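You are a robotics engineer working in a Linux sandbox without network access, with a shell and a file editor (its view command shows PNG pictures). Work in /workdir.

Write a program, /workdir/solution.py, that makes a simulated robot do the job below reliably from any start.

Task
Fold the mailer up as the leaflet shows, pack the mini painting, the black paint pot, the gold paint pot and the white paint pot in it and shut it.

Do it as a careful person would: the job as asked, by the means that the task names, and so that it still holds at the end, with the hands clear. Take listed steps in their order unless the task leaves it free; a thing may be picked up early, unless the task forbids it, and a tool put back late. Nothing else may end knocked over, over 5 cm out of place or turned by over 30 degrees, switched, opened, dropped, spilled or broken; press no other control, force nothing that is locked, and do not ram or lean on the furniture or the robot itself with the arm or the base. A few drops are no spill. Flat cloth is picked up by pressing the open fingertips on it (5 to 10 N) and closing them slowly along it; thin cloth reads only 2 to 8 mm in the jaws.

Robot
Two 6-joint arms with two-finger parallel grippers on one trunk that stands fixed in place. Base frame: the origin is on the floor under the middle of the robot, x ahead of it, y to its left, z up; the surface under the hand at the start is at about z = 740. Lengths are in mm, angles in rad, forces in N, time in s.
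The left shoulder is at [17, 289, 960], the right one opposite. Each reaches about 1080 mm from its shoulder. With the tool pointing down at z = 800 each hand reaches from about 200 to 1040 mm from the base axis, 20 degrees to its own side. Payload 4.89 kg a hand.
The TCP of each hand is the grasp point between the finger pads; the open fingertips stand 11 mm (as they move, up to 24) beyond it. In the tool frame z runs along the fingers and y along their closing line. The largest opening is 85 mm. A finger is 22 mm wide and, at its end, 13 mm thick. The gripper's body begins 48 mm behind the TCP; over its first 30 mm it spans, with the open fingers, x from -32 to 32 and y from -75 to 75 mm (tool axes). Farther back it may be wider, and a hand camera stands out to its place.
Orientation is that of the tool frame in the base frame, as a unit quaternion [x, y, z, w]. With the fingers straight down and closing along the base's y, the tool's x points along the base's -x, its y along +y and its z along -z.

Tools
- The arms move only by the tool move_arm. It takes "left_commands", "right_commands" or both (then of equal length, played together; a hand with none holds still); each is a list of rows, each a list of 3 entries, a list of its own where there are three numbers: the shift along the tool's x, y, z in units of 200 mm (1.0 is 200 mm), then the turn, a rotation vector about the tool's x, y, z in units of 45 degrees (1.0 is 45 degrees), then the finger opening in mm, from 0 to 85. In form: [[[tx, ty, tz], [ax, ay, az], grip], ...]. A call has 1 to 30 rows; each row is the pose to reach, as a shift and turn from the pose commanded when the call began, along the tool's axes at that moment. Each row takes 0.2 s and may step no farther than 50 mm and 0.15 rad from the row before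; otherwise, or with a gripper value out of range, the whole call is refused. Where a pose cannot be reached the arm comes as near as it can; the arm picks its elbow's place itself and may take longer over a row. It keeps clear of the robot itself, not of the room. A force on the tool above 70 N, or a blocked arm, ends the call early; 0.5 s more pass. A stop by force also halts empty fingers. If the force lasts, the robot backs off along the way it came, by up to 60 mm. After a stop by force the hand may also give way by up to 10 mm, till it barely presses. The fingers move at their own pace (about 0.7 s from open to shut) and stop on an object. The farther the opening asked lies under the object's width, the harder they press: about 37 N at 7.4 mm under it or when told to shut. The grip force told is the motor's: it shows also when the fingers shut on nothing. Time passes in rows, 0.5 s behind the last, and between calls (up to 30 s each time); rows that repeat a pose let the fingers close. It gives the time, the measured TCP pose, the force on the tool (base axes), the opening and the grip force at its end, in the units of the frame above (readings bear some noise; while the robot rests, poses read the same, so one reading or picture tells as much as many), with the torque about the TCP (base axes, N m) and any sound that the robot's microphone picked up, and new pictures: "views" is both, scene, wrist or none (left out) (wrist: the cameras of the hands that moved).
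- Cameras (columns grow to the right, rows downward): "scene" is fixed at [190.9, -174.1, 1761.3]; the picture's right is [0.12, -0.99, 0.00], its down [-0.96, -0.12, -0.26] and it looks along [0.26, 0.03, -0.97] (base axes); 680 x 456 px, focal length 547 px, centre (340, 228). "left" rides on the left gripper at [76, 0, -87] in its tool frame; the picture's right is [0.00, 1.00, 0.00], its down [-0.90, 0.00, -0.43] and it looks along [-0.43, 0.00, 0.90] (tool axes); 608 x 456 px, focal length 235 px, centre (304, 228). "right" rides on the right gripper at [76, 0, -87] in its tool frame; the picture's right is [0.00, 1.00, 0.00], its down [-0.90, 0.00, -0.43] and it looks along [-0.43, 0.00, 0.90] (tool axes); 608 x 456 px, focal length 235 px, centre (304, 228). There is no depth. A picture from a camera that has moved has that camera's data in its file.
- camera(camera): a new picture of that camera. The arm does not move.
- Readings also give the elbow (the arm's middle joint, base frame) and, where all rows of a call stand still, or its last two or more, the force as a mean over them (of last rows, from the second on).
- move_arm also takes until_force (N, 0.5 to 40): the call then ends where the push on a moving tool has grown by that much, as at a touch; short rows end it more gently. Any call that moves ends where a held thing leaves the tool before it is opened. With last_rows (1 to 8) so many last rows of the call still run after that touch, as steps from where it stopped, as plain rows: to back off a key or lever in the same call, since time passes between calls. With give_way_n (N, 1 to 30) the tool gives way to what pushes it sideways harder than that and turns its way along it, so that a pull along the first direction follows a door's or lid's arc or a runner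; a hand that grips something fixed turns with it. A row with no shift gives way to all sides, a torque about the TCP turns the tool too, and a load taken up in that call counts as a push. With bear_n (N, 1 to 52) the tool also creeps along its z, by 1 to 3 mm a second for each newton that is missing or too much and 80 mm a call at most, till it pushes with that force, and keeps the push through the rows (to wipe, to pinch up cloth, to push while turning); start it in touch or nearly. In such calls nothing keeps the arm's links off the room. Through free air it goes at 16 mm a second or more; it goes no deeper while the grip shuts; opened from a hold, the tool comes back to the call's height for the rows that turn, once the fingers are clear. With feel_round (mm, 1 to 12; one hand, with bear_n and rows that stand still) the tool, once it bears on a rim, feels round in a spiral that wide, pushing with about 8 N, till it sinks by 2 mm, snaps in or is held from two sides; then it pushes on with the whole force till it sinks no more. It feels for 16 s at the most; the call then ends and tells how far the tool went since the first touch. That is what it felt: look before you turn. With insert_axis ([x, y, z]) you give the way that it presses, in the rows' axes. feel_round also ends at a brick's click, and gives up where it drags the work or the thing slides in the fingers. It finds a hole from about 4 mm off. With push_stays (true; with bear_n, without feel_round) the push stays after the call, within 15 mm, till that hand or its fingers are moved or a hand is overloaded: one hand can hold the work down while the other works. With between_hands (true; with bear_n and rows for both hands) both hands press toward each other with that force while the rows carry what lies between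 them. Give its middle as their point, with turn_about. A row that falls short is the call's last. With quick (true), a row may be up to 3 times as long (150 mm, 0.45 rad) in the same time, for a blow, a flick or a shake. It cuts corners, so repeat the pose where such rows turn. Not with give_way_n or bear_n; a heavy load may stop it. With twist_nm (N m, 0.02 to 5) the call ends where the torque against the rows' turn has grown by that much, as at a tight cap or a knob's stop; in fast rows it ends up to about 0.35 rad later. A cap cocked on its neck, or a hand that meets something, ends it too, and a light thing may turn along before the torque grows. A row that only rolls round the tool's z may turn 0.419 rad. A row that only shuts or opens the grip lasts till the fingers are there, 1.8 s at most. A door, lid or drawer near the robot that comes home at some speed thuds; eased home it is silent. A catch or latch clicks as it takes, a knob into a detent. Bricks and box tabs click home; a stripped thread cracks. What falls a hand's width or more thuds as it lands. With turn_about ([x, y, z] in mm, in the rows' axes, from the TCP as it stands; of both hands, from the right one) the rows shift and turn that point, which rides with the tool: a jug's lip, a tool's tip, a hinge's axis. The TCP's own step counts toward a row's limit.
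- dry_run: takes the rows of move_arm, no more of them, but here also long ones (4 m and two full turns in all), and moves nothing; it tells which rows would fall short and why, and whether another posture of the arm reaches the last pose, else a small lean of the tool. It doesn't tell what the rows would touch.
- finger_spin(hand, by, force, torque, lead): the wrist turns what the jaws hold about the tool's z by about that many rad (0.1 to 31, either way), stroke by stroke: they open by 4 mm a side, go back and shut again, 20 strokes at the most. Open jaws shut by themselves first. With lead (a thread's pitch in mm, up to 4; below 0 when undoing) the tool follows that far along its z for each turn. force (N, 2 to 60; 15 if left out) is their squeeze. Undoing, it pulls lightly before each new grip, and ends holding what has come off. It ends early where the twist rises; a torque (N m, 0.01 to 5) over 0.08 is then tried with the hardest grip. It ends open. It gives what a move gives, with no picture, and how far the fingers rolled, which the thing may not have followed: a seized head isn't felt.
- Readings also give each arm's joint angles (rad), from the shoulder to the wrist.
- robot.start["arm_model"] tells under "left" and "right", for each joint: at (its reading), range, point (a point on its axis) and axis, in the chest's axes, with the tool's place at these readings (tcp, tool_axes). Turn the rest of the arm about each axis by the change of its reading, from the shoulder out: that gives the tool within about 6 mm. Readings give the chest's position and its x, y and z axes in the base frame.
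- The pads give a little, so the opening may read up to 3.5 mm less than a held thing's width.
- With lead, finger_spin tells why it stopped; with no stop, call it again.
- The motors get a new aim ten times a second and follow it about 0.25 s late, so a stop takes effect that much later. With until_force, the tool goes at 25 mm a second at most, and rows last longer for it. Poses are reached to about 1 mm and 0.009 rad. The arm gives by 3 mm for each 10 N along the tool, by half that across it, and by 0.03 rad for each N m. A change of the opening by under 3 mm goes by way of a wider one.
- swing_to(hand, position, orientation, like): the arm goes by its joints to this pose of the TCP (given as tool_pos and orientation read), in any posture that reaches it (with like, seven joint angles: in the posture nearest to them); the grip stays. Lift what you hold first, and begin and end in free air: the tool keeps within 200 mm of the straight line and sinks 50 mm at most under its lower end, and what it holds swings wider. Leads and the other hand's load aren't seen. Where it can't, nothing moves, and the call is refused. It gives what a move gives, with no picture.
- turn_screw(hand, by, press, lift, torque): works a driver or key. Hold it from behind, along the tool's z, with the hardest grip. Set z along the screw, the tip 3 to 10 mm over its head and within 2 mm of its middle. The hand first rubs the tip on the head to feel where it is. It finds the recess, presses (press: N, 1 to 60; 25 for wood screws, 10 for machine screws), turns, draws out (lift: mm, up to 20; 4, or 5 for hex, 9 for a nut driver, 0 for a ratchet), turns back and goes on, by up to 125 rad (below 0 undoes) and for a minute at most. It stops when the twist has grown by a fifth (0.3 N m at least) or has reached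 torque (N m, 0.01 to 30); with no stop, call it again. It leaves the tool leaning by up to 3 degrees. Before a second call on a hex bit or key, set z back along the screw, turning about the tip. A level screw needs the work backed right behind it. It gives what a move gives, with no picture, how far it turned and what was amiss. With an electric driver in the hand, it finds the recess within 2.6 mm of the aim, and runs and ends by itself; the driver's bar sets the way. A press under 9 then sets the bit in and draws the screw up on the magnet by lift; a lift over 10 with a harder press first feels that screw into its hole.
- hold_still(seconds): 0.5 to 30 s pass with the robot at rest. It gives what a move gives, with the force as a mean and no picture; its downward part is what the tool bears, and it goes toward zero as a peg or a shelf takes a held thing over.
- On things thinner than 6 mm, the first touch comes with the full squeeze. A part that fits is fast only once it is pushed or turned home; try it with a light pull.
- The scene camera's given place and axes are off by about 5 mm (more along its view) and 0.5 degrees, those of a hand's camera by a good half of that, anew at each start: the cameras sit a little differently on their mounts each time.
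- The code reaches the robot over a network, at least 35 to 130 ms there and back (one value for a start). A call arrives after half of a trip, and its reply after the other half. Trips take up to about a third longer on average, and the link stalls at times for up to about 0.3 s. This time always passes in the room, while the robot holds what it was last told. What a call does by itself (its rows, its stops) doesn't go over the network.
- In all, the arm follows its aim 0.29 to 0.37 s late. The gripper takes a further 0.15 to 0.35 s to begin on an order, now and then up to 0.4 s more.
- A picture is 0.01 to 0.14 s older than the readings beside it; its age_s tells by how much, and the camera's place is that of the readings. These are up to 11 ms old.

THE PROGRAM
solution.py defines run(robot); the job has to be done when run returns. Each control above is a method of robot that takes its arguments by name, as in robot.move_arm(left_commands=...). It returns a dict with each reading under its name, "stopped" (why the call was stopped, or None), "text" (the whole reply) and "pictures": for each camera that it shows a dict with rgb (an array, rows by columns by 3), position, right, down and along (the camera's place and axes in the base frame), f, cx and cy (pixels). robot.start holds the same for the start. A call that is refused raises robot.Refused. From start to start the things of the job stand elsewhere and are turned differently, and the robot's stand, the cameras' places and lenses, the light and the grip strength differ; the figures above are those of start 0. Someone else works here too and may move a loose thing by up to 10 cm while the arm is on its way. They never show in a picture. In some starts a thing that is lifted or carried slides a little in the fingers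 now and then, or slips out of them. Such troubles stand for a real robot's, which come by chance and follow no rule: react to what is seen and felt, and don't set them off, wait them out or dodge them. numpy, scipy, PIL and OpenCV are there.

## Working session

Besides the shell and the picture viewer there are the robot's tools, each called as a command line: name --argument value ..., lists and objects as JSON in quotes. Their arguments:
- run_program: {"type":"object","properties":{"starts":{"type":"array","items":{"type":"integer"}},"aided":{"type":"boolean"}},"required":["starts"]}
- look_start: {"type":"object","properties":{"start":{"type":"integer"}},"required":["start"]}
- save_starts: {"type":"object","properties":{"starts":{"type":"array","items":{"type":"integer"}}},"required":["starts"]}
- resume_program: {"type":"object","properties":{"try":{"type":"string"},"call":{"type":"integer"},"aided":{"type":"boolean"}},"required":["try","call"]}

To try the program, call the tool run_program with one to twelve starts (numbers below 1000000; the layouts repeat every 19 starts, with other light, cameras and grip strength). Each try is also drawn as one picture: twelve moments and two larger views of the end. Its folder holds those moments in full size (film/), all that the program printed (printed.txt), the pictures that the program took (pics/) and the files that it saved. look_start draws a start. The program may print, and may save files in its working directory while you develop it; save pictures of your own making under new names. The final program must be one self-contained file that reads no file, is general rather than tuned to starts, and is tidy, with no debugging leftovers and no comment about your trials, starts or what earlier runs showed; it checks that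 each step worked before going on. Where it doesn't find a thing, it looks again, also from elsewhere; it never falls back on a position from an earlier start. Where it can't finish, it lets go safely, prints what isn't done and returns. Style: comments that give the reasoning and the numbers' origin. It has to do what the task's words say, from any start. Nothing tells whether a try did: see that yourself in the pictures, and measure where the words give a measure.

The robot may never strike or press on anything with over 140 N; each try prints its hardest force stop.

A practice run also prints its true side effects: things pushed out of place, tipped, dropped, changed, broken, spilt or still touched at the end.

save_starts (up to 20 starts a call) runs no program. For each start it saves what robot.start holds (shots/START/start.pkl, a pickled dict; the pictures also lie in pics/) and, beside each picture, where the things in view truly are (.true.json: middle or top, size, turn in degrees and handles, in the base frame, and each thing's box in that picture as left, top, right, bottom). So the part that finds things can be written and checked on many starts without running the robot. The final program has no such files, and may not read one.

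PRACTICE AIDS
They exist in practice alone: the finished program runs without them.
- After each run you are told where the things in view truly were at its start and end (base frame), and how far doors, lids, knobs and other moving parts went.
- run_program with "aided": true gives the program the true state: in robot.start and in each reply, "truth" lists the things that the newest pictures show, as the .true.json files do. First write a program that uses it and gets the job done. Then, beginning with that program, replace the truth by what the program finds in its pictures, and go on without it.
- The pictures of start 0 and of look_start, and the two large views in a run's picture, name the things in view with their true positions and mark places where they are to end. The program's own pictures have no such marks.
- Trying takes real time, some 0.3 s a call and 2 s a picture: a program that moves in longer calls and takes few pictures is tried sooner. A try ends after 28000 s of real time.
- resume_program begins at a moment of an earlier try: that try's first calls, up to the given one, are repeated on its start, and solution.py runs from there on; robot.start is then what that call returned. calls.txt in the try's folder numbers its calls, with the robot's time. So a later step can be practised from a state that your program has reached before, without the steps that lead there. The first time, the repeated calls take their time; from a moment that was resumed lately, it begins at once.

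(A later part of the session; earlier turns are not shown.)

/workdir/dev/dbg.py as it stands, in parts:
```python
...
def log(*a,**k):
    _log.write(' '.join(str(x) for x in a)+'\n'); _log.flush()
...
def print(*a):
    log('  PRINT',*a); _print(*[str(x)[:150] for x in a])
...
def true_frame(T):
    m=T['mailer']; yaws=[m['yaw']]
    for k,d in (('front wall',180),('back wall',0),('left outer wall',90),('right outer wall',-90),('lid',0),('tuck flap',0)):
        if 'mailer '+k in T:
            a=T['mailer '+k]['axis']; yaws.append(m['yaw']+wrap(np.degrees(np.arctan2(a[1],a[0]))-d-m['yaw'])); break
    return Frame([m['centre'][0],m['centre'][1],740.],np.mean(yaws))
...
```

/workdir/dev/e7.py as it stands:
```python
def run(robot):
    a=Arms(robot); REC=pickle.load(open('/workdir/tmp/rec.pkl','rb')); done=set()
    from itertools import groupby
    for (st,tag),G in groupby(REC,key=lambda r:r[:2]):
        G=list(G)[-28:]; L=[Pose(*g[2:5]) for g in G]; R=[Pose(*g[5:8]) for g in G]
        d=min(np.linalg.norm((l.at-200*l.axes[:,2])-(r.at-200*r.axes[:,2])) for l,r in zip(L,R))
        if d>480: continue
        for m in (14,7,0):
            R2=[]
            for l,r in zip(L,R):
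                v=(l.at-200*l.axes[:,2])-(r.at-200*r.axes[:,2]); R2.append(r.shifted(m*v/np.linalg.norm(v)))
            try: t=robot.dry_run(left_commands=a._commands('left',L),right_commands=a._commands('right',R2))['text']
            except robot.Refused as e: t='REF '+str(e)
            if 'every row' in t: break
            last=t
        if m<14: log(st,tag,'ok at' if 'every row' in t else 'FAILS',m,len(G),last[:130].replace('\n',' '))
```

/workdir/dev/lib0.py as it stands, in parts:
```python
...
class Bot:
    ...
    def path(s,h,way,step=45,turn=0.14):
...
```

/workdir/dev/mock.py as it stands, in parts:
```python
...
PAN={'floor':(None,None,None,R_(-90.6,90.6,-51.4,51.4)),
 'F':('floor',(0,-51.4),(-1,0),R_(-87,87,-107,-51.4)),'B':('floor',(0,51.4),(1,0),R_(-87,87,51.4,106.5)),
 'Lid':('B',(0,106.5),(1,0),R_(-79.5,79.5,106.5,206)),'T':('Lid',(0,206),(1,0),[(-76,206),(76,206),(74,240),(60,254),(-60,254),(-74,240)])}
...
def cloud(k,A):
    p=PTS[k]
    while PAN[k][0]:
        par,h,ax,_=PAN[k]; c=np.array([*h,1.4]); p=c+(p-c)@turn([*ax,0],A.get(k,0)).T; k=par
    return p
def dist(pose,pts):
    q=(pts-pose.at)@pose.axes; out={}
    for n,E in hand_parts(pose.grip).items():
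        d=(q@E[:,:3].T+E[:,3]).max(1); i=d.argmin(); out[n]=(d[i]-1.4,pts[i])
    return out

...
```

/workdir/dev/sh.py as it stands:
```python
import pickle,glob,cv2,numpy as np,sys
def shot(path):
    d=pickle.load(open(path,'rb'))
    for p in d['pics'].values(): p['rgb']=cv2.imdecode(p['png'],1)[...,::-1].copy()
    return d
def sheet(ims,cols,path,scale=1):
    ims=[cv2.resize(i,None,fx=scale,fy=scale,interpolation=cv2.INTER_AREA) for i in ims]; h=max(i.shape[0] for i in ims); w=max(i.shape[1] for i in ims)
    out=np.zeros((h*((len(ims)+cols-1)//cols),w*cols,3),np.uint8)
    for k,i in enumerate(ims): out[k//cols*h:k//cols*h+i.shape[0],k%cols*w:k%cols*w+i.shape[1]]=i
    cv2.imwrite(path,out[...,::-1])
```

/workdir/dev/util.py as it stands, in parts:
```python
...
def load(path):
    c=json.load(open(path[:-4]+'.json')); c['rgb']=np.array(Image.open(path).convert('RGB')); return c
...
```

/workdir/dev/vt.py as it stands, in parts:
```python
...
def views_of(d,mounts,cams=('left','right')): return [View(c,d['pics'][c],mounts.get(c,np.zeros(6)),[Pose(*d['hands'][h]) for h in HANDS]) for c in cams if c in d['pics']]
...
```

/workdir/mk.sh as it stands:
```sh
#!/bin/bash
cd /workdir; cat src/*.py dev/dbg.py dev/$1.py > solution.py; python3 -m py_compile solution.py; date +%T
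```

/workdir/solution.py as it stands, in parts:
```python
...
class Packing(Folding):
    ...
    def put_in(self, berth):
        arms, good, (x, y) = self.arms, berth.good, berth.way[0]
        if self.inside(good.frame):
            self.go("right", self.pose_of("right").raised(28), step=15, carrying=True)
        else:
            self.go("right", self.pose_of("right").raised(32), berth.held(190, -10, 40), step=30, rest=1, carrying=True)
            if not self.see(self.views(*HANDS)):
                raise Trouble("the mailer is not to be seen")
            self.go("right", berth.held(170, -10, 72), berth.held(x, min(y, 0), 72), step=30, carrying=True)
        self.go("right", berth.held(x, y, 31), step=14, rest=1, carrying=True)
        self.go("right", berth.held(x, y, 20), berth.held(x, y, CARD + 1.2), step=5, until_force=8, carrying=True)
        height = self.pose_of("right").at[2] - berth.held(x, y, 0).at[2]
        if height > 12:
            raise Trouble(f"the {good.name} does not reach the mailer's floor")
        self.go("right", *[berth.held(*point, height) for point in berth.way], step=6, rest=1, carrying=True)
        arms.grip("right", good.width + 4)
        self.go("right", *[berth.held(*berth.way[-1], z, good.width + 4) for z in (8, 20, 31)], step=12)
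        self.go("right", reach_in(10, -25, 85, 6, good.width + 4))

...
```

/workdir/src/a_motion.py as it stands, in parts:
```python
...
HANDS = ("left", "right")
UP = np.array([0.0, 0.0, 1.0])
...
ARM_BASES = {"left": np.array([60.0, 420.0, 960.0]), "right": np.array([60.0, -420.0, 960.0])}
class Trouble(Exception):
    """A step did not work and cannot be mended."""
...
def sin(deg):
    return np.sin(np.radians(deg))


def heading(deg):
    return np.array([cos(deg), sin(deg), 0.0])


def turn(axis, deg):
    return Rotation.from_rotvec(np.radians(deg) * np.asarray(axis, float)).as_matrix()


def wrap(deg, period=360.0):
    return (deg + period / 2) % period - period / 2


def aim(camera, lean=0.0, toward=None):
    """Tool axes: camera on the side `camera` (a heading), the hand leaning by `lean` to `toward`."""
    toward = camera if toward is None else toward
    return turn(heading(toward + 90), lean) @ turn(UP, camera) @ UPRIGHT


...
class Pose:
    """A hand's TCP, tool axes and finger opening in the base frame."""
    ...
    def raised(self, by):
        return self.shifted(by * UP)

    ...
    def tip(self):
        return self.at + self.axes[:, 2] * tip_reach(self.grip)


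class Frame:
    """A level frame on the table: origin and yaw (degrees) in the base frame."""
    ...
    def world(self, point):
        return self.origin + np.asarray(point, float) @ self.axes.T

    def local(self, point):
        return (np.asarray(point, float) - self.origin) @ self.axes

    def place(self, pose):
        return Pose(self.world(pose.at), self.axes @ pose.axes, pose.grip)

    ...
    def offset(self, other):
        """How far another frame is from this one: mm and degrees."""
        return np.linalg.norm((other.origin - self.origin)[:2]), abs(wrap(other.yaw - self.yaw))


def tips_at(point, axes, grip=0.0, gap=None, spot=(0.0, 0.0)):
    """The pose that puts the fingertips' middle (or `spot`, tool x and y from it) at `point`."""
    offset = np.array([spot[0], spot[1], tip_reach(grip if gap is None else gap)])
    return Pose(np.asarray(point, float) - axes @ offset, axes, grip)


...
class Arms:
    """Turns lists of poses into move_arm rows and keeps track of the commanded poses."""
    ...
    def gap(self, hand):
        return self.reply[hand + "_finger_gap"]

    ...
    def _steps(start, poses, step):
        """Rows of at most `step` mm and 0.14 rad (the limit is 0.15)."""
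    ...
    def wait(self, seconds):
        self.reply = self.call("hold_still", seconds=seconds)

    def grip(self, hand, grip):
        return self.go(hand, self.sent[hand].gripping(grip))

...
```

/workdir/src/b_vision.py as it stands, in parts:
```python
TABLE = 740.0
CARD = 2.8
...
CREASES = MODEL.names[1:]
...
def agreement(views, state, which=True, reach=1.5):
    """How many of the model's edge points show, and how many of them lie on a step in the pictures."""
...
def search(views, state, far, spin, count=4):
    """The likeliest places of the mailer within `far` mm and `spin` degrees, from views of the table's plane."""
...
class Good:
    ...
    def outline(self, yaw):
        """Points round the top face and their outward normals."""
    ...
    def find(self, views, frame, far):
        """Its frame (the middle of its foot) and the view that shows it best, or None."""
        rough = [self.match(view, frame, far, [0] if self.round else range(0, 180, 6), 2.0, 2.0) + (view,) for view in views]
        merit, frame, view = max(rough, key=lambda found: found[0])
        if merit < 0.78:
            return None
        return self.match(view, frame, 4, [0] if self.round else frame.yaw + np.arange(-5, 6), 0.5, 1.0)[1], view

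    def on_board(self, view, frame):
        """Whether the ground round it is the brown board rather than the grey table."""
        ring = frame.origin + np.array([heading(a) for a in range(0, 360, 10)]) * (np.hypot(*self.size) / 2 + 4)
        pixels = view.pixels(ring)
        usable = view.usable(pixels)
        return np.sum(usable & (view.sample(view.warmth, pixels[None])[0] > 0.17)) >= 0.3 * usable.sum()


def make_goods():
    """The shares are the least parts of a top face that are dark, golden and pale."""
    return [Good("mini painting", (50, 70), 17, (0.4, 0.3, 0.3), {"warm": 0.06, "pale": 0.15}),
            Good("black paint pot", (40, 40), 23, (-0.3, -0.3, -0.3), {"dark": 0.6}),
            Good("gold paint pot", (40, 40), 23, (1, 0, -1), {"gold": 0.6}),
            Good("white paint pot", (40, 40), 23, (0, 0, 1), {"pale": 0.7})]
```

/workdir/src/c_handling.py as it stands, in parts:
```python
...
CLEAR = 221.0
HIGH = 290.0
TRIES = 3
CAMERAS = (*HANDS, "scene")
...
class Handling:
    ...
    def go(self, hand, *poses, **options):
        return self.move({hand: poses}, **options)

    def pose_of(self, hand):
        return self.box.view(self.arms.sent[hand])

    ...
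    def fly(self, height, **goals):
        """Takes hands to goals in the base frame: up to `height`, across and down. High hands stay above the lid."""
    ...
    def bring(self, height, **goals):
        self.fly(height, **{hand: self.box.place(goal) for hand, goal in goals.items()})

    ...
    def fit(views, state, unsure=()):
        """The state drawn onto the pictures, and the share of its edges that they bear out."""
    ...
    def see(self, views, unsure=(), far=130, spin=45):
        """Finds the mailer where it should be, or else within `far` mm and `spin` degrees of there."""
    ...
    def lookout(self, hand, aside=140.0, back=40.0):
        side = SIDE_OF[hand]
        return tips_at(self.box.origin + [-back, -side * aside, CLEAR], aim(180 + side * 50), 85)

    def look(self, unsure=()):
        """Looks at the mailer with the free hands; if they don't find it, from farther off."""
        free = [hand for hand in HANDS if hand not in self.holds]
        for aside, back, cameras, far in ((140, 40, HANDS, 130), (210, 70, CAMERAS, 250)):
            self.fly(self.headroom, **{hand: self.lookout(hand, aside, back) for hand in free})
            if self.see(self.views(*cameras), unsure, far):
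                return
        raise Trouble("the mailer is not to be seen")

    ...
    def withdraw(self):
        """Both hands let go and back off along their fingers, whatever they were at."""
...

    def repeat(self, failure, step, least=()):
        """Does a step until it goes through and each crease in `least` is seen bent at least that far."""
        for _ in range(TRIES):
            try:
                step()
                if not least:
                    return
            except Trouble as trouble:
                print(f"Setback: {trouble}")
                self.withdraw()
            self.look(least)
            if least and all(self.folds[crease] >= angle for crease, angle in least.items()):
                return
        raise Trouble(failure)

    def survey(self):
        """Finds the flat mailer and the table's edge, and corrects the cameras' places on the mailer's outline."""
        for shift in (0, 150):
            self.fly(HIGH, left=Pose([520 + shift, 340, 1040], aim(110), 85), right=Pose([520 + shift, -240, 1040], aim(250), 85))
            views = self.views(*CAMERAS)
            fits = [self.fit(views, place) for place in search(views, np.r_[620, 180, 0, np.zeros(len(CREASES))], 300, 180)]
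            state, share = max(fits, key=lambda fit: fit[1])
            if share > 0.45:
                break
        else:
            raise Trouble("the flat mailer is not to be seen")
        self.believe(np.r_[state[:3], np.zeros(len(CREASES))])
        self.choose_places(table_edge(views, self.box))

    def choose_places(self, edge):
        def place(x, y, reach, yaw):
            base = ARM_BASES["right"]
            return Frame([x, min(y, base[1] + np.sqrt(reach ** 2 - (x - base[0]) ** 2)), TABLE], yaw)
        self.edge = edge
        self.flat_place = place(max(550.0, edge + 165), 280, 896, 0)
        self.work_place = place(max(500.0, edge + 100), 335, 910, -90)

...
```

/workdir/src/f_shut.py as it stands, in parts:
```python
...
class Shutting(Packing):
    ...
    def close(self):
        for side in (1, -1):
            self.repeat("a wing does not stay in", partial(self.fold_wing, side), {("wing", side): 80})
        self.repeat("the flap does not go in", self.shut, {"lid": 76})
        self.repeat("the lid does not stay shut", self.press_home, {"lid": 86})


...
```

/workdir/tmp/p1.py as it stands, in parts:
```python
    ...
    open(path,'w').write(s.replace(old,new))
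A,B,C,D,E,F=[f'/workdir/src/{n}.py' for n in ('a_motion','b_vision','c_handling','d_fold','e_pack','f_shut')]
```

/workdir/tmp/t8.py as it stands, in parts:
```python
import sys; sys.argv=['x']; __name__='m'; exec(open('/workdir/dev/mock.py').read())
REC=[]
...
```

```bash
cd /workdir && sed -n '/SPOT 27 mini/,/SPOT 30/p' runs/046_start92/log.txt | cut -c1-170;  sed -n '/SPOT 26 mini close/,/SPOT 29/p' runs/046_start94/log.txt | cut -c1-170; python3 - <<'E'
import sys; sys.path.insert(0,'dev')
from vt import *
for s,ns in ((92,(28,29)),(94,(27,28))):
  for n in ns:
    d=shot(f'runs/046_start{s}/shot{n:03d}.pkl'); h=Pose(*d['hands']['right']); t=d['truth']['mini painting']
    print(s,n,d['tag'],h.tip,t['centre'],t['yaw'],(np.array(t['centre'])-h.tip)@h.axes)
E
```

```text
  SPOT 27 mini close_up [524.9 105.7   6. ] 8 err[-1.4 -1.5  0. ] -1 
436s #204 pick:1185  | r[525 106  73] g84.9
  SPOT 28 mini pick [523.4 105.7   6. ] 8 err[-1.4  0.   0. ] -1 
438s #206 pick:1191  | r[525 105  41] g84.9
440s #207 pick:1192  | r[525 106  18] g84.9
442s #208 pick:1194  | r[526 106  13] g69.9
446s #209 put_in:1203 mini@[191 -14  48]179t11 | r[191  -9  47] g69.9
  SEE 29 put_in:1204<pack True [0.92]  err[-1.7 -0.6] -0.4 
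448s #212 put_in:1206 mini@[ -7 -22  81]179t11 | r[ -7 -18  80] g69.9
450s #213 put_in:1207 mini@[ -8 -21  40]179t11 | r[ -8 -17  38] g69.9
452s #214 put_in:1208 mini@[ -7 -21  13]179t0 | r[ -8 -17  11] g69.9
453s #215 put_in:1212  | r[ -8 -17  11] g69.9
454s #216 put_in:1213 mini@[ -7 -21  11]179t0 | r[ -8 -18  13] g73.9
456s #217 put_in:1214  | r[ -8 -18  39] g73.9
457s #218 put_in:1215  | r[ 12 -25  84] g73.9
461s #219 look_in:1149  | r[ 67 -68 100] g84.9
  SEE 30 look_in:1151<pack True [0.86]  err[-1.3 -0.9] -0.2 
  SPOT 30 mini look_in none 
  SPOT 26 mini close_up [561.2 -28.    6. ] -18 err[-3.1  1.   0. ] 1 
450s #207 pick:1185  | r[563 -29  72] g85.1
  SPOT 27 mini pick [562.2 -27.1   6. ] -18 err[-2.1  0.   0. ] 1 
452s #209 pick:1191  | r[562 -29  40] g85.1
453s #210 pick:1192  | r[561 -28  18] g85.1
456s #211 pick:1194 mini@[561 -32  15]-108t0 | r[561 -28  13] g70.0
460s #212 put_in:1203 mini@[189 -12  49]-180t11 | r[189  -9  48] g70.0
  SEE 28 put_in:1204<pack True [0.87]  err[-1.3  0.9] -0.1 
462s #215 put_in:1206 mini@[-10 -22  80]180t11 | r[ -9 -19  79] g70.0
464s #216 put_in:1207 mini@[ -9 -21  40]180t11 | r[ -8 -19  38] g70.0
466s #217 put_in:1208 mini@[ -8 -19  13]180t0 | r[ -7 -17  11] g70.0
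467s #218 put_in:1212  | r[ -8 -18  11] g70.0
469s #219 put_in:1213 mini@[ -9 -20  11]180t0 | r[ -8 -18  12] g74.5
470s #220 put_in:1214  | r[ -8 -18  39] g74.5
472s #221 put_in:1215  | r[ 11 -25  84] g74.5
476s #222 look_in:1149  | r[ 66 -68 100] g85.4
  SEE 29 look_in:1151<pack True [0.82]  err[-0.9  0.7] -0.0 
  SPOT 29 mini look_in [ -8.1 -21.5   2.8] 90 err[-2.4 -0.3 -0.2] 0 
92 28 pick<pack [ 600.7 -195.2  813.2] [602.0, -194.0, 754.0] 98.0 [ 7.4  1.7 58.8]
92 29 put_in<pack [491.5 140.5 787.1] [489.0, 141.0, 788.0] 179.0 [ 2.1  0.4 -1.6]
94 27 pick<pack [ 470.2 -228.6  812.5] [474.0, -228.0, 754.0] -109.0 [ 4.4 -3.5 58.4]
94 28 put_in<pack [489.4 145.3 787.5] [488.0, 145.0, 789.0] -180.0 [ 0.9 -0.3 -1.8]
```

```bash
cd /workdir && mkdir -p old/src4 && cp src/*.py old/src4/ && cat > src/e_pack.py <<'E'


# ----------------------------------------------------------------------------------------------------------------------
# Packing. The tray is 165 x 100 inside and its walls are 58 high. The wings come down along the side walls and the flap
# along the front wall, so the goods keep within x = +-75 and behind y = -46.5. The painting (70 x 50) lies front left,
# the white pot beside it, and the other two pots (40 across) stand in a row behind them.

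TOP = 58.0
BOARD = TABLE + 6
FLOOR = TABLE + CARD
FINGER = 13.0
FLAP_ROOM = -46.5


def reach_in(x, y, z, lean, grip=0.0, gap=None, cant=0.0):
    """The fingertips at x, y, z in the mailer. Higher up the hand leans 11 degrees more, to pass the overhanging flap."""
    return tips_at([x, y, z], turn([0, -1, 0], cant) @ aim(-90, lean + np.interp(z, [18, 33], [0, 11])), grip, gap)


def way_out(grip=0.0):
    """Out over the front wall, and on to where the gripper's body (75 to each side) can turn clear of the flap."""
    return [reach_in(10, -25, 85, 6, grip), reach_in(25, -78, 100, 6, grip)]


class Berth:
    """How a good gets to its place: the hand's lean, the grip's depth, the way along the floor, and its last x.

    A good is let go where the opening fingers still have room, and pushed from there to its last x. Where there is no
    room to spare, the hand is canted so that the finger's links pass over the side wall.
    """

    def __init__(self, good, lean, depth, way, end, cant=0.0):
        self.good, self.lean, self.depth, self.way, self.end, self.cant = good, lean, depth, way, end, cant

    def grasp(self, camera, grip):
        good = self.good
        return tips_at(good.frame.origin + (good.height - self.depth) * UP, aim(camera, self.lean), grip, good.width)

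    def held(self, x, y, z, grip=0.0):
        """The hand's pose with the middle of the good's foot at x, y, z in the mailer."""
        rise = self.good.height - self.depth + self.good.width / 2 * sin(self.cant)
        return reach_in(x, y, z + rise, self.lean, grip, self.good.width, self.cant)


class Packing(Folding):
    def __init__(self, robot):
        super().__init__(robot)
        self.goods = painting, black, gold, white = make_goods()
        # The back row lies under the flap, so its pots are gripped with the lean (22) that gets the hand in there.
        self.berths = [Berth(painting, 6, 10, [(-8, -17)], -32),
                       Berth(black, 22, 12, [(18, 25), (18, 28.5), (-20, 28.5)], -42),
                       Berth(gold, 22, 12, [(20, 24), (20, 28)], 20),
                       Berth(white, 6, 9, [(38, -19)], 40, cant=9)]

    def inside(self, frame):
        return frame is not None and bool(np.all(np.abs(self.box.local(frame.origin)[:2]) < (80, 48)))

    def spot(self, good, views, near, far):
        """Where the pictures show a good within `far` mm of the frame `near`, on whatever it stands on; or None."""
        found = good.find(views, near, far)
        if found is None:
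            return None
        frame, view = found
        ground = FLOOR if self.inside(frame) else BOARD if good.on_board(view, frame) else TABLE
        if abs(ground - frame.origin[2]) > 0.1:
            found = good.find([view], Frame([*frame.origin[:2], ground], 0), 14)
        return found and found[0]

    def overlook(self, goods):
        """Looks for goods from high up. A drawing on the leaflet can pass for one, but not from two sides alike."""
        sightings = {good: {} for good in goods}
        for good in goods:
            good.frame = None
        for x, y, camera in ((130, -130, 180), (150, -190, 240), (170, 40, 210), (260, -120, 150)):
            self.fly(HIGH, right=tips_at([self.edge + x, y, TABLE + HIGH], aim(camera), 85))
            for view, good in product(self.views("scene", "right"), goods):
                frame = good.frame or self.spot(good, [view], Frame([self.edge + 250, -50, BOARD], 0), 400)
                if frame is not None:
                    seen = sightings[good]
                    seen[tuple(view.eye.round(-1))] = frame
                    # 15 mm is what the scene camera's 5 mm and 0.5 degrees come to on the table.
                    if sum(frame.offset(other)[0] < 15 for other in seen.values()) > 1:
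                        good.frame = frame
            if all(good.frame for good in goods):
                return

    def close_up(self, good):
        """Looks for a good from near by, within 130 mm of where it was: it may have been moved by 100."""
        for camera in (180, 240):
            self.fly(110, right=tips_at(good.frame.origin + 20 * heading(camera) + 170 * UP, aim(camera), 85))
            frame = self.spot(good, self.views("right"), good.frame, 130)
            if frame is not None:
                good.frame = frame
                return True
        return False

    def look_in(self, good):
        """Tells whether a good lies in the mailer. The hand stays before the flap or above it, its camera looks in."""
        for x, y, z, camera in ((25, -78, 100, 145), (66, -74, 100, 160), (60, -35, CLEAR, 180)):
            self.bring(z, right=tips_at([x, y, z], aim(camera), 85))
            views = self.views(*HANDS)
            self.see(views)
            frame = self.spot(good, views[1:], Frame(self.box.world([0, 0, CARD]), 0), 66)
            if self.inside(frame):
                good.frame = frame
                return True
        return False

    def hunt(self, good):
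        """Looks for a good where it was last, in the mailer, and then all over the table. Tells whether it is seen."""
        last = good.frame
        if last is not None and not self.inside(last) and self.close_up(good) or self.look_in(good):
            return True
        self.overlook([good])
        if good.frame is not None and not self.inside(good.frame):
            return self.close_up(good)
        good.frame = good.frame or last
        return False

    def grasp_heading(self, good):
        """The camera's side for a grasp. Round a pot it is the one that leaves the fingers the most room."""
        if self.inside(good.frame):
            return self.box.yaw - 90
        if not good.round:
            return 180 + wrap(good.frame.yaw - 180, 180)
        others = [other.frame.origin for other in self.goods if other is not good and other.frame is not None]
        # The tray counts as a block of pots: their middles lie 20 inside its outline.
        others += [self.box.world([x, y, 0]) for x, y in product(range(-72, 73, 24), range(-33, 34, 22))]

        def merit(camera):
            fingers = good.frame.origin + np.outer([40, -40], heading(camera + 90))
            # The wrist, leaning over the camera, has to stay 290 from the arm's first axis to clear the shoulder.
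            wrist = np.linalg.norm((good.frame.origin + 110 * heading(camera) - ARM_BASES["right"])[:2])
            return cdist(fingers, others).min(initial=60) - abs(camera - 180) / 20 + min(0, wrist - 290)
        return max(range(120, 271 if self.box.offset(good.frame)[0] < 200 else 241, 15), key=merit)

    def pick(self, berth):
        """Grips a good, after a last look from just above it; the way down ends at the first touch."""
        arms, good = self.arms, berth.good
        packed = self.inside(good.frame)
        grasp = berth.grasp(self.grasp_heading(good), min(85, good.width + (10 if packed else 18)))
        if packed:
            x, y, _ = self.box.local(good.frame.origin)
            self.go("right", *way_out(grasp.grip)[::-1], berth.held(x, y, 31, grasp.grip), rest=2)
        else:
            self.fly(110, right=grasp.raised(55))
            frame = self.spot(good, self.views("right"), good.frame, 10)
            if frame is None or frame.offset(good.frame)[0] > 7:
                raise Trouble(f"the {good.name} has moved")
        if arms.go("right", grasp.raised(22), rest=1) or arms.go("right", grasp, step=5, until_force=8):
            raise Trouble(f"the fingers landed on something beside the {good.name}")
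        arms.grip("right", 0)
        if abs(arms.gap("right") - good.width) > 4:
            raise Trouble(f"the {good.name} is not in the fingers")

    def put_in(self, berth):
        """Carries a good low, so that a slip does it no harm, and sets it on the mailer's floor by touch."""
        arms, good, (x, y) = self.arms, berth.good, berth.way[0]
        if self.inside(good.frame):
            self.go("right", self.pose_of("right").raised(4), step=4, carrying=True)
            self.go("right", berth.held(*berth.way[-1], CARD + 4), step=5, rest=1, carrying=True)
            way = berth.way[-1:]
        else:
            # 32 up clears the other goods (23 high); a foot at 72 clears the wall, with the 11 degrees of lean.
            self.go("right", self.pose_of("right").raised(32), berth.held(190, -10, 40), step=30, rest=1, carrying=True)
            if not self.see(self.views(*HANDS)):
                raise Trouble("the mailer is not to be seen")
            self.go("right", berth.held(170, -10, 72), berth.held(x, min(y, 0), 72), step=30, carrying=True)
            self.go("right", berth.held(x, y, 31), step=14, rest=1, carrying=True)
            self.go("right", berth.held(x, y, 20), step=5, until_force=8, carrying=True)
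            way = berth.way
        self.go("right", berth.held(*way[0], CARD + 1.2), step=5, until_force=8, carrying=True)
        # A good that has slid in the fingers lands early, by less than the grip's depth; one that lands on another, more.
        height = self.pose_of("right").at[2] - berth.held(*way[0], 0).at[2]
        if height > 12:
            raise Trouble(f"the {good.name} does not reach the mailer's floor")
        self.go("right", *[berth.held(*point, height) for point in way], step=6, rest=1, carrying=True)
        arms.grip("right", good.width + 4)
        self.go("right", *[berth.held(*way[-1], z, good.width + 4) for z in (8, 20, 31)], step=12)
        self.go("right", *way_out(good.width + 4))

    def transfer(self, berth):
        arms = self.arms
        self.pick(berth)
        try:
            self.put_in(berth)
            berth.good.frame = Frame(self.box.world([*berth.way[-1], CARD]), 0)
        except Trouble:
            # What is still in the fingers is lowered until it stands; what has slipped lies about under the hand.
            pose = arms.sent["right"]
            berth.good.frame = Frame([*pose.tip[:2], BOARD], 0)
            if pose.grip == 0 and arms.gap("right") > 30:
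                arms.go("right", pose.raised(TABLE + 8 - pose.tip[2]), step=10, until_force=6)
            raise

    def nudge(self, berth):
        """Pushes a good along the mailer's floor to its last x, with shut fingers."""
        good = berth.good
        x, y, _ = self.box.local(good.frame.origin)
        behind = np.sign(x - berth.end) * (good.width / 2 + FINGER)

        def at(x, z):
            return reach_in(x, np.clip(y, -25, 29), z, np.interp(y, [-18, 20], [6, 22]))
        start, end = x + behind * 1.12, berth.end + behind
        self.go("right", *way_out()[::-1], at(start, 38), rest=2)
        if self.go("right", at(start, 30), at(start, 12), step=6, until_force=8):
            raise Trouble(f"there is no room for the fingers beside the {good.name}")
        self.go("right", at(end, 12), step=10, rest=1)
        self.go("right", at(end + behind / 8, 14), at(end + behind / 8, 38), *way_out())

    def next_step(self, berth):
        """What brings a good nearer to its berth, or None if it is there. 4.5 mm is the play between the goods."""
        good = berth.good
        x, y, _ = self.box.local(good.frame.origin)
        front = y + good.outline(good.frame.yaw - self.box.yaw)[0][:, 1].min()
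        if not self.inside(good.frame) or abs(y - berth.way[-1][1]) > 8 or front < FLAP_ROOM:
            return self.transfer
        return self.nudge if abs(x - berth.end) > 4.5 else None

    def pack(self, berth):
        """Looks where a good is and brings it a step on, until it is seen in its berth or will not get nearer."""
        good, looks_inside = berth.good, 0
        for _ in range(3 * TRIES):
            self.fly(CLEAR, left=self.lookout("left", 220))
            if not self.hunt(good):
                if not self.inside(good.frame):
                    raise Trouble(f"the {good.name} is not to be seen")
                print(f"The {good.name} went into the mailer and is nowhere else, but does not show there.")
                return
            step = self.next_step(berth)
            looks_inside += self.inside(good.frame)
            if step is None or looks_inside > TRIES:
                # Round the wing, which still stands out to x = 125.
                self.bring(100, right=tips_at([200, -78, 130], aim(-90), 85))
                return
            if not self.attempt(partial(step, berth)):
                self.look()
        raise Trouble(f"the {good.name} is not packed")

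    def pack_all(self):
        self.overlook(self.goods)
        for berth in self.berths:
            self.pack(berth)
        for berth in self.berths[:-1]:
            if not self.look_in(berth.good):
                self.pack(berth)
        self.look()
E
python3 - <<'E'
import sys; sys.path.insert(0,'/workdir/tmp')
def sub(path,old,new):
    s=open(path).read(); assert s.count(old)==1,(s.count(old),old); open(path,'w').write(s.replace(old,new))
C='/workdir/src/c_handling.py'; B='/workdir/src/b_vision.py'
sub(C,'''    def repeat(self, failure, step, least=()):
        """Does a step until it goes through and each crease in `least` is seen bent at least that far."""
        for _ in range(TRIES):
            try:
                step()
                if not least:
                    return
            except Trouble as trouble:
                print(f"Setback: {trouble}")
                self.withdraw()
            self.look(least)
''','''    def attempt(self, step):
        """Tells whether a step went through. If not, the hands have backed off."""
        try:
            step()
            return True
        except Trouble as trouble:
            print(f"Setback: {trouble}")
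            self.withdraw()
            return False

    def repeat(self, failure, step, least=()):
        """Does a step until it goes through and each crease in `least` is seen bent at least that far."""
        for _ in range(TRIES):
            if self.attempt(step) and not least:
                return
            self.look(least)
''')
sub(C,'''        for aside, back, cameras, far in ((140, 40, HANDS, 130), (210, 70, CAMERAS, 250)):
            self.fly(self.headroom, **{hand: self.lookout(hand, aside, back) for hand in free})
            if self.see(self.views(*cameras), unsure, far):
''','''        for aside, back, far in ((140, 40, 130), (210, 70, 250)):
            self.fly(self.headroom, **{hand: self.lookout(hand, aside, back) for hand in free})
            if self.see(self.views(*HANDS), unsure, far):
''')
sub(C,'''            fits = [self.fit(views, place) for place in search(views, np.r_[620, 180, 0, np.zeros(len(CREASES))], 300, 180)]
            state, share = max(fits, key=lambda fit: fit[1])
            if share > 0.45:
''','''            places = search(views, np.r_[620, 180, 0, np.zeros(len(CREASES))], 300, 180)
            state, share = max((self.fit(views[:2], place) for place in places), key=lambda fit: agreement(views[:2], fit[0])[1])
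            if share > 0.55:
''')
sub(B,'''        if merit < 0.78:
''','''        if merit < (0.78 if far > 20 else 0.6):
''')
E
cat > tmp/s1.py <<'E'
import sys; sys.path.insert(0,'dev')
from vt import *
for f in sorted(glob.glob('runs/04[3-6]_*/shot001.pkl')):
    d=shot(f); V=views_of(d,{},CAMERAS)
    if len(V)<3 or 'mailer' not in d['truth']: continue
    X=true_frame(d['truth']); t=np.r_[X.origin[:2],X.yaw,np.zeros(len(CREASES))]
    t0=time.process_time(); P=search(V,np.r_[620,180,0,np.zeros(len(CREASES))],300,180); t1=time.process_time()-t0
    fits=sorted([Handling.fit(V[:2],p) for p in P],key=lambda fit:-agreement(V[:2],fit[0])[1])
    print(f[5:16],round(t1),[(round(sh,2),int(agreement(V[:2],st)[1]),int(np.hypot(*(st-t)[:2])),int(wrap(st[2]-t[2]))) for st,sh in fits])
E
python3 tmp/s1.py | sed 's/np.float64//g'
```

```text
046_start78 18 [((0.99), 589, 2, 0), ((0.99), 588, 2, 0), ((0.99), 587, 2, 0), ((0.7), 380, 2, 179)]
046_start79 16 [((1.0), 530, 3, 0), ((1.0), 529, 3, 0), ((1.0), 529, 3, 0), ((0.69), 344, 3, 179)]
046_start81 18 [((1.0), 553, 1, 0), ((1.0), 553, 1, 0), ((1.0), 551, 1, 0), ((0.8), 403, 1, -179)]
046_start83 19 [((0.86), 468, 6, 0), ((0.9), 447, 4, 0), ((0.61), 306, 6, -179), ((0.52), 284, 2, 0)]
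046_start85 19 [((0.74), 403, 2, 0), ((0.74), 402, 2, 0), ((0.74), 402, 2, 0), ((0.52), 227, 1, -179)]
046_start86 18 [((1.0), 609, 3, 0), ((1.0), 609, 3, 0), ((1.0), 608, 3, 0), ((0.74), 396, 3, -179)]
046_start88 21 [((0.98), 466, 3, 0), ((0.98), 465, 3, 0), ((0.98), 464, 3, 0), ((0.69), 312, 3, 179)]
046_start89 19 [((0.99), 581, 2, 0), ((0.99), 580, 2, 0), ((0.99), 580, 2, 0), ((0.81), 431, 2, -179)]
046_start90 17 [((0.95), 533, 1, 0), ((0.94), 529, 1, 0), ((0.94), 521, 1, 0), ((0.65), 328, 1, 179)]
046_start92 19 [((0.86), 617, 2, 0), ((0.86), 606, 5, 0), ((0.78), 568, 10, 0), ((0.67), 442, 10, 179)]
046_start93 17 [((0.98), 588, 2, 0), ((0.98), 586, 2, 0), ((0.73), 406, 2, -179), ((0.51), 289, 9, 0)]
046_start94 17 [((0.98), 534, 2, 0), ((0.98), 532, 2, 0), ((0.98), 531, 3, 0), ((0.98), 525, 3, 0)]
```

```bash
cd /workdir && cat > tmp/p2.py <<'E'
def sub(path,old,new):
    s=open(path).read(); assert s.count(old)==1,(s.count(old),old); open(path,'w').write(s.replace(old,new))
A,B,C,D,E,F=['/workdir/src/'+n+'.py' for n in ('a_motion','b_vision','c_handling','d_fold','e_pack','f_shut')]
E
python3 - <<'E'
exec(open('/workdir/tmp/p2.py').read())
sub(E,'''        if self.inside(good.frame):
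            return self.box.yaw - 90
        if not good.round:''','''        if not good.round:''')
sub(E,'''        packed = self.inside(good.frame)
        grasp = berth.grasp(self.grasp_heading(good), min(85, good.width + (10 if packed else 18)))
        if packed:
            x, y, _ = self.box.local(good.frame.origin)
            self.go("right", *way_out(grasp.grip)[::-1], berth.held(x, y, 31, grasp.grip), rest=2)
        else:
            self.fly(110, right=grasp.raised(55))
            frame = self.spot(good, self.views("right"), good.frame, 10)
            if frame is None or frame.offset(good.frame)[0] > 7:
                raise Trouble(f"the {good.name} has moved")
        if arms.go("right", grasp.raised(22), rest=1) or arms.go("right", grasp, step=5, until_force=8):
''','''        if self.inside(good.frame):
            x, y, _ = self.box.local(good.frame.origin)
            self.go("right", *way_out(good.width + 10)[::-1], berth.held(x, y, 31, good.width + 10), rest=2)
            down = [self.box.place(berth.held(x, y, z, good.width + 10)) for z in (20, CARD)]
        else:
            grasp = berth.grasp(self.grasp_heading(good), min(85, good.width + 18))
            self.fly(110, right=grasp.raised(55))
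            frame = self.spot(good, self.views("right"), good.frame, 10)
            if frame is None or frame.offset(good.frame)[0] > 7:
                raise Trouble(f"the {good.name} has moved")
            down = [grasp.raised(22), grasp]
        if arms.go("right", *down, step=5, until_force=8):
''')
sub(E,'''            self.go("right", self.pose_of("right").raised(4), step=4, carrying=True)
            self.go("right", berth.held(*berth.way[-1], CARD + 4), step=5, rest=1, carrying=True)
            way = berth.way[-1:]
''','''            lying = self.box.local(good.frame.origin)[:2]
            self.go("right", *[berth.held(*lying, z) for z in (8, 20, 31)], step=12, carrying=True)
''')
sub(E,'''            self.go("right", berth.held(x, y, 31), step=14, rest=1, carrying=True)
            self.go("right", berth.held(x, y, 20), step=5, until_force=8, carrying=True)
            way = berth.way
        self.go("right", berth.held(*way[0], CARD + 1.2), step=5, until_force=8, carrying=True)
''','''        self.go("right", berth.held(x, y, 31), step=14, rest=1, carrying=True)
        self.go("right", berth.held(x, y, 20), berth.held(x, y, CARD + 1.2), step=5, until_force=8, carrying=True)
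''')
sub(E,'berth.held(*way[0], 0).at[2]','berth.held(x, y, 0).at[2]')
sub(E,'for point in way]','for point in berth.way]')
sub(E,'berth.held(*way[-1], z, good.width + 4)','berth.held(*berth.way[-1], z, good.width + 4)')
E
cat dev/mock.py | head -60; grep -n "" runs/046_start92/calls.txt | sed -n '190,205p'; grep -nE "overlook|seat_tabs" runs/046_start92/log.txt | head -8 | cut -c1-120
```

```text
"""offline clearance check: exec after src/*.py"""
import glob, sys, os
from scipy.spatial import ConvexHull
for f in sorted(glob.glob('/workdir/src/*.py')): exec(open(f).read())
np.set_printoptions(precision=1, suppress=True, linewidth=200)
def prism(xr,poly): return ConvexHull([(x,y,z) for x in xr for y,z in poly]).equations
_h={}
def hand_parts(g):
    g=round(g)
    if g not in _h:
        r=tip_reach(g); h=g/2; P={}
        for s,n in ((1,'+'),(-1,'-')):
            P['fin'+n]=prism((-11,11),[(s*y,z) for y,z in [(h,r),(h+8,r),(h+31,r-45),(h+31,r-57),(h,r-50)]])
            P['link'+n]=prism((-19.5,19.5),[(s*y,z) for y,z in [(h+2,r-38),(h+20,r-40),(h+31,r-50),(62+13*g/85,-62),(45,-85),(10,-85),(10,-60)]])
        P['palm']=prism((-32,32),[(-20,-48),(20,-48),(20,-70),(-20,-70)])
        P['base']=prism((-37.5,37.5),[(-42,-64),(42,-64),(42,-290),(-42,-290)])
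        P['block']=prism((-55,-31),[(-20,-82),(20,-82),(20,-124),(-20,-124)])
        P['cam']=prism((37,100),[(-16,-82),(16,-82),(16,-120),(-16,-120)])
        _h[g]=P
    return _h[g]
def fill(poly,d=3.0):
    poly=np.array(poly,float); pts=[]
    for a,b in zip(poly,np.roll(poly,-1,0)):
        n=int(np.linalg.norm(b-a)/1.5)+1; pts+=[a+(b-a)*k/n for k in range(n)]
    lo,hi=poly.min(0),poly.max(0)
    pts+=[(x,y) for x in np.arange(lo[0],hi[0],d) for y in np.arange(lo[1],hi[1],d) if cv2.pointPolygonTest(poly.astype(np.float32),(float(x),float(y)),False)>0]
    return np.c_[np.array(pts),np.full(len(pts),1.4)]
def R_(x0,x1,y0,y1): return [(x0,y0),(x1,y0),(x1,y1),(x0,y1)]
PAN={'floor':(None,None,None,R_(-90.6,90.6,-51.4,51.4)),
 'F':('floor',(0,-51.4),(-1,0),R_(-87,87,-107,-51.4)),'B':('floor',(0,51.4),(1,0),R_(-87,87,51.4,106.5)),
 'Lid':('B',(0,106.5),(1,0),R_(-79.5,79.5,106.5,206)),'T':('Lid',(0,206),(1,0),[(-76,206),(76,206),(74,240),(60,254),(-60,254),(-74,240)])}
for s,n in ((1,'r'),(-1,'l')):
    M=lambda p:[(s*x,y) for x,y in p]; ax=(0,-s)
    PAN[n+'fe']=('F',(s*87.2,0),ax,M(R_(87.2,134.6,-105,-54)));PAN[n+'be']=('B',(s*87.2,0),ax,M(R_(87.2,134.6,54,105)))
    PAN[n+'o']=('floor',(s*90.6,0),ax,M(R_(90.6,145.8,-51,51)));PAN[n+'t']=(n+'o',(s*145.8,0),ax,M(R_(145.8,152.6,-50,50)));PAN[n+'i']=(n+'t',(s*152.6,0),ax,M(R_(152.6,205.2,-49,49)))
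    PAN[n+'w']=('Lid',(s*79.5,0),ax,M([(79.5,107),(90,109),(100,114),(110,127),(119,148),(122,182),(79.5,196)]))
PTS={k:fill(v[3]) for k,v in PAN.items()}
def cloud(k,A):
    p=PTS[k]
    while PAN[k][0]:
        par,h,ax,_=PAN[k]; c=np.array([*h,1.4]); p=c+(p-c)@turn([*ax,0],A.get(k,0)).T; k=par
    return p
def dist(pose,pts):
    q=(pts-pose.at)@pose.axes; out={}
    for n,E in hand_parts(pose.grip).items():
        d=(q@E[:,:3].T+E[:,3]).max(1); i=d.argmin(); out[n]=(d[i]-1.4,pts[i])
    return out

import pickle; sys.path.insert(0,'/workdir/dev'); import lay; from kin import Arm
_d=open('/workdir/dev/dbg.py').read(); exec(_d[_d.index('SHORT='):_d.index('START=')]); NAME={v:SHORT[k] for k,v in KEY.items()}
EDGE={0:356,4:303,5:454,6:311,8:303,11:601,15:354,16:350}
def who():
    f=sys._getframe(2)
    while f.f_code.co_name in ('go','move','bring','fly','grip','<dictcomp>','<genexpr>'): f=f.f_back
    return f"{f.f_code.co_name}:{f.f_lineno}"
class Fake(Arms):
    def __init__(s,job,start,card):
        s.job=job; s.reply=start; s.sent={h:Pose(start[h+"_tool_pos"],Rotation.from_quat(start[h+"_orientation"]).as_matrix(),85) for h in HANDS}; s.card=card; s.A={h:Arm(start,h) for h in HANDS}
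        s.q={h:np.array(start[h+'_joint angles'])[[0,1,3,4,5,6]] for h in HANDS}; s.out={}; s.rows=0; s.want=None
    def gap(s,h):
190:190 408.0 s camera
191:191 408.1 s camera
192:192 413.4 s move_arm
193:193 413.5 s camera
194:194 413.7 s camera
195:195 422.5 s move_arm
196:196 422.6 s camera
197:197 422.7 s camera
198:198 426.4 s move_arm
199:199 426.4 s camera
200:200 426.6 s camera
201:201 428.9 s move_arm
202:202 431.6 s move_arm
203:203 431.7 s camera
204:204 436.5 s move_arm
205:205 436.6 s camera
155:  SEE 22 glance<seat_tabs True [0.92]  err[-1.  -0.3] -0.3 rt:90/80 li:90/99 
157:404s #187 seat_tabs:1049 lt=92 li=87 rt=90 ri=89 mail@[506 332 741]-91t0 | l[-85   5  58] g0.0 F[ 0 -1 16] | r[85  6
158:405s #188 seat_tabs:1050  | l[-85   6  89] g0.0 | r[86  7 89] g0.0
161:413s #192 overlook:1125 B=85 | r[462 -17 289] g84.9
162:  SPOT 24 mini overlook [509.9 103.4   6. ] 12 err[-3.4 13.5  0. ] 3 
163:  SPOT 24 blac overlook [575.9 157.1   6. ] err[-16.9  37.5   0. ] WRONG 
164:  SPOT 24 gold overlook none 
165:  SPOT 24 whit overlook [616.   18.3   6. ] err[-0.4 10.   0. ] 
```

```bash
cd /workdir && ls dev; cat > tmp/c1.py <<'E'
src=open('/workdir/dev/mock.py').read(); exec(src[:src.index('import pickle; sys')])
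A={'F':89,'B':85,'Lid':3,'T':48,'rfe':90,'lfe':90,'rbe':90,'lbe':90,'ro':90,'lo':90,'rt':90,'lt':90,'ri':90,'li':90}
for B in (85,90):
  A['B']=B
  def chk(name,start,poses):
    w=(99,)
    for p in Arms._steps(start,poses,8):
        for k in PAN:
            for n,(d,pt) in dist(p,cloud(k,A)).items():
                if d<w[0]: w=(round(d,1),k,n,p.tip.round())
    print(B,name,w)
  Y=turn(UP,0)
  L=[tips_at([x,y,z],aim(c),85) for x,y,z,c in ((25,-78,100,145),(66,-74,100,160),(60,-35,CLEAR,180))]
  box=Frame([500,330,0],-90)
  def chk(name,start,poses):
    w=(99,)
    for p in Arms._steps(box.place(start),[box.place(q) for q in poses],8):
        p=box.view(p)
        for k in PAN:
            for n,(d,pt) in dist(p,cloud(k,A)).items():
                if d<w[0]: w=(round(d,1),k,n,p.tip.round())
    print(B,name,w)
  wo=way_out(74)
  chk('out',wo[0],[wo[1],L[0]]); chk('2nd',L[0],[L[1]]); chk('3rd',L[1],[L[1].raised(121),L[2]]); chk('back',L[2],[L[0].raised(121),L[0]])
  chk('leave',L[0],[tips_at([200,-78,130],aim(-90),85)]); chk('in',L[1],way_out()[::-1])
E
python3 tmp/c1.py
```

```text
chk.py
dbg.py
e1.py
e2.py
e3.py
e4.py
e5.py
e6.py
e7.py
kin.py
lay.py
lib0.py
m1.py
m2.py
m3.py
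m4.py
m5.py
m6.py
mock.py
s1.py
s2.py
sh.py
util.py
vt.py
85 out (np.float64(21.1), 'F', 'fin+', array([ 12., -32.,  87.]))
85 2nd (np.float64(20.4), 'T', 'link+', array([ 66., -74., 100.]))
85 3rd (np.float64(17.3), 'T', 'link+', array([ 66., -74., 123.]))
85 back (np.float64(20.5), 'T', 'link+', array([ 25., -78., 115.]))
85 leave (np.float64(20.1), 'T', 'link+', array([ 55., -78., 105.]))
85 in (np.float64(21.1), 'F', 'fin+', array([ 12., -32.,  87.]))
90 out (np.float64(10.8), 'T', 'cam', array([ 25., -78., 100.]))
90 2nd (np.float64(10.0), 'T', 'link+', array([ 66., -74., 100.]))
90 3rd (np.float64(8.0), 'T', 'link+', array([ 66., -74., 108.]))
90 back (np.float64(9.0), 'T', 'link+', array([ 25., -78., 115.]))
90 leave (np.float64(8.9), 'T', 'link+', array([ 63., -78., 107.]))
90 in (np.float64(18.1), 'T', 'block', array([ 10., -25.,  85.]))
```

```bash
cd /workdir && cat > dev/mkr.py <<'E'
"""python3 dev/mkr.py run shot 'drops' -> dev/r1.py"""
import sys,pickle,re,numpy as np
run,n,drops=sys.argv[1],int(sys.argv[2]),sys.argv[3]
d=pickle.load(open(f'/workdir/runs/{run}/shot{n:03d}.pkl','rb')); edge=float(re.search(r'EDGE (\S+)',open(f'/workdir/runs/{run}/log.txt').read()).group(1))
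body=sys.argv[4] if len(sys.argv)>4 else 'job.look(); job.pack_all(); job.close()'
open('/workdir/dev/r1.py','w').write(f'''
DROPS={drops}
_put0=Packing.put_in
def _put(self,berth):
    plan=DROPS.get(berth.good.name[:4])
    if not plan or self.inside(berth.good.frame): return _put0(self,berth)
    p=plan.pop(0); self.go("right",self.pose_of("right").raised(32),step=30)
    if p!='lift':
        self.go("right",berth.held(190,-10,40),step=30)
        if p[2]>45: self.go("right",berth.held(170,-10,72),step=30)
        self.go("right",berth.held(*p),step=30)
    self.arms.grip("right",berth.good.width+10); self.arms.wait(1); self.arms.grip("right",0)
    raise Trouble("INJECTED DROP")
Packing.put_in=_put
def run(robot):
    job=Shutting(robot); job.mounts={{k:np.array(v) for k,v in { {k:v.tolist() for k,v in d['mounts'].items()} }.items()}}
    job.box=Frame({d['box'][0].tolist()},{float(d['box'][1])}); job.folds={ {k:float(v) for k,v in d['folds'].items()} }; job.choose_places({edge})
    job.arms.clicks=2
    try:
        {body}; print("DONE")
    except (Trouble,robot.Refused) as t:
        job.withdraw(); print("Not done",t)
''')
E
python3 dev/mkr.py 046_start92 24 "{'mini':[(155,-10,72)],'blac':[(122,-10,72)],'gold':[(50,0,72)],'whit':['lift',(93,-15,72)]}" && ./mk.sh r1
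```

```text
16:01:42
```

resume_program --try "046_start92" --call 191 --aided true

```text
start 92: the program ran to its end; ended at 500 s after 51 calls; force stops 0; side effects: none; picture: runs/047_start92/film.png
truly, at the start (base frame, mm): mailer middle [602.0, 217.0, 741.0], turned -67.0 degrees; mini painting middle [602.0, -194.0, 754.0], turned 98.0 degrees; mailer inside top [606.0, 219.0, 743.0], turned -67.0 degrees; black paint pot middle [668.0, -285.0, 758.0], turned 86.0 degrees; gold paint pot middle [590.0, -290.0, 758.0], turned 95.0 degrees; white paint pot middle [512.0, -295.0, 758.0], turned 104.0 degrees; small goods board middle [585.0, -240.0, 743.0], turned 94.0 degrees; mailer front wall middle [530.0, 187.0, 741.0], turned to 0.0 degrees (shut 90.0, open 0.0); mailer right outer wall middle [649.0, 108.0, 741.0], turned to -0.0 degrees (shut 90.0, open 0.0); mailer right front ear middle [574.0, 86.0, 741.0], turned to -0.0 degrees (shut 90.0, open 0.0); mailer right wall top middle [661.0, 80.0, 741.0], turned to -0.0 degrees (shut 90.0, open 0.0); mailer back wall middle [675.0, 248.0, 741.0], turned to -0.0 degrees (shut 90.0, open 0.0); mailer right back ear middle [717.0, 147.0, 741.0], turned to 0.0 degrees (shut 90.0, open 0.0); mailer right inner wall middle [672.0, 52.0, 741.0], turned to -0.0 degrees (shut 90.0, open 0.0); mailer left front ear middle [488.0, 288.0, 741.0], turned to -0.0 degrees (shut 90.0, open 0.0); mailer left outer wall middle [556.0, 327.0, 741.0], turned to -0.0 degrees (shut 90.0, open 0.0)
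truly, at the end (base frame, mm): mailer middle [504.0, 327.0, 741.0], turned -92.0 degrees; mini painting middle [487.0, 335.0, 751.0], turned 178.0 degrees; mailer inside top [508.0, 327.0, 743.0], turned -92.0 degrees; black paint pot middle [668.0, -285.0, 758.0], turned 86.0 degrees; gold paint pot middle [590.0, -290.0, 758.0], turned 95.0 degrees; white paint pot middle [512.0, -295.0, 758.0], turned 104.0 degrees; mailer tuck flap middle [544.0, 326.0, 912.0], turned to 49.3 degrees (shut 90.0, open 0.0); mailer lid middle [562.0, 325.0, 846.0], turned to 5.0 degrees (shut 90.0, open 0.0); mailer front wall middle [452.0, 328.0, 769.0], turned to 88.8 degrees (shut 90.0, open 0.0); mailer right wall top middle [501.0, 239.0, 797.0], turned to 89.9 degrees (shut 90.0, open 0.0); mailer right lid wing middle [559.0, 226.0, 847.0], turned to 0.3 degrees (shut 90.0, open 0.0); mailer right front ear middle [472.0, 240.0, 768.0], turned to 89.4 degrees (shut 90.0, open 0.0); mailer right inner wall middle [501.0, 243.0, 770.0], turned to 89.4 degrees (shut 90.0, open 0.0); mailer right outer wall middle [501.0, 236.0, 769.0], turned to 89.4 degrees (shut 90.0, open 0.0); mailer left wall top middle [506.0, 415.0, 796.0], turned to 91.7 degrees (shut 90.0, open 0.0); mailer left lid wing middle [564.0, 425.0, 847.0], turned to 1.2 degrees (shut 90.0, open 0.0)
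truly, parts that move: mailer front wall turns from 90 (shut) to 0 (open) degrees: 0 at the start, 0 to 142.7 on the way, 88.8 at the end; mailer right outer wall turns from 90 (shut) to 0 (open) degrees: -0 at the start, -0 to 90.7 on the way, 89.4 at the end; mailer right front ear turns from 90 (shut) to 0 (open) degrees: -0 at the start, -18.1 to 170.8 on the way, 89.4 at the end; mailer right wall top turns from 90 (shut) to 0 (open) degrees: -0 at the start, -0 to 98.1 on the way, 89.9 at the end; mailer back wall turns from 90 (shut) to 0 (open) degrees: -0 at the start, -0 to 149.5 on the way, 84.1 at the end; mailer right back ear turns from 90 (shut) to 0 (open) degrees: 0 at the start, -15 to 163.7 on the way, 89.4 at the end; mailer right inner wall turns from 90 (shut) to 0 (open) degrees: -0 at the start, -0 to 99.9 on the way, 89.4 at the end; mailer left front ear turns from 90 (shut) to 0 (open) degrees: -0 at the start, -18.1 to 169.4 on the way, 89.4 at the end
Setback: INJECTED DROP
Not done right hand out of reach, approached as far as the arm can: row 18 (row 18: joint 6 at its end (1 is at the shoulder); short by 1.0 mm and 0.105 rad)
```

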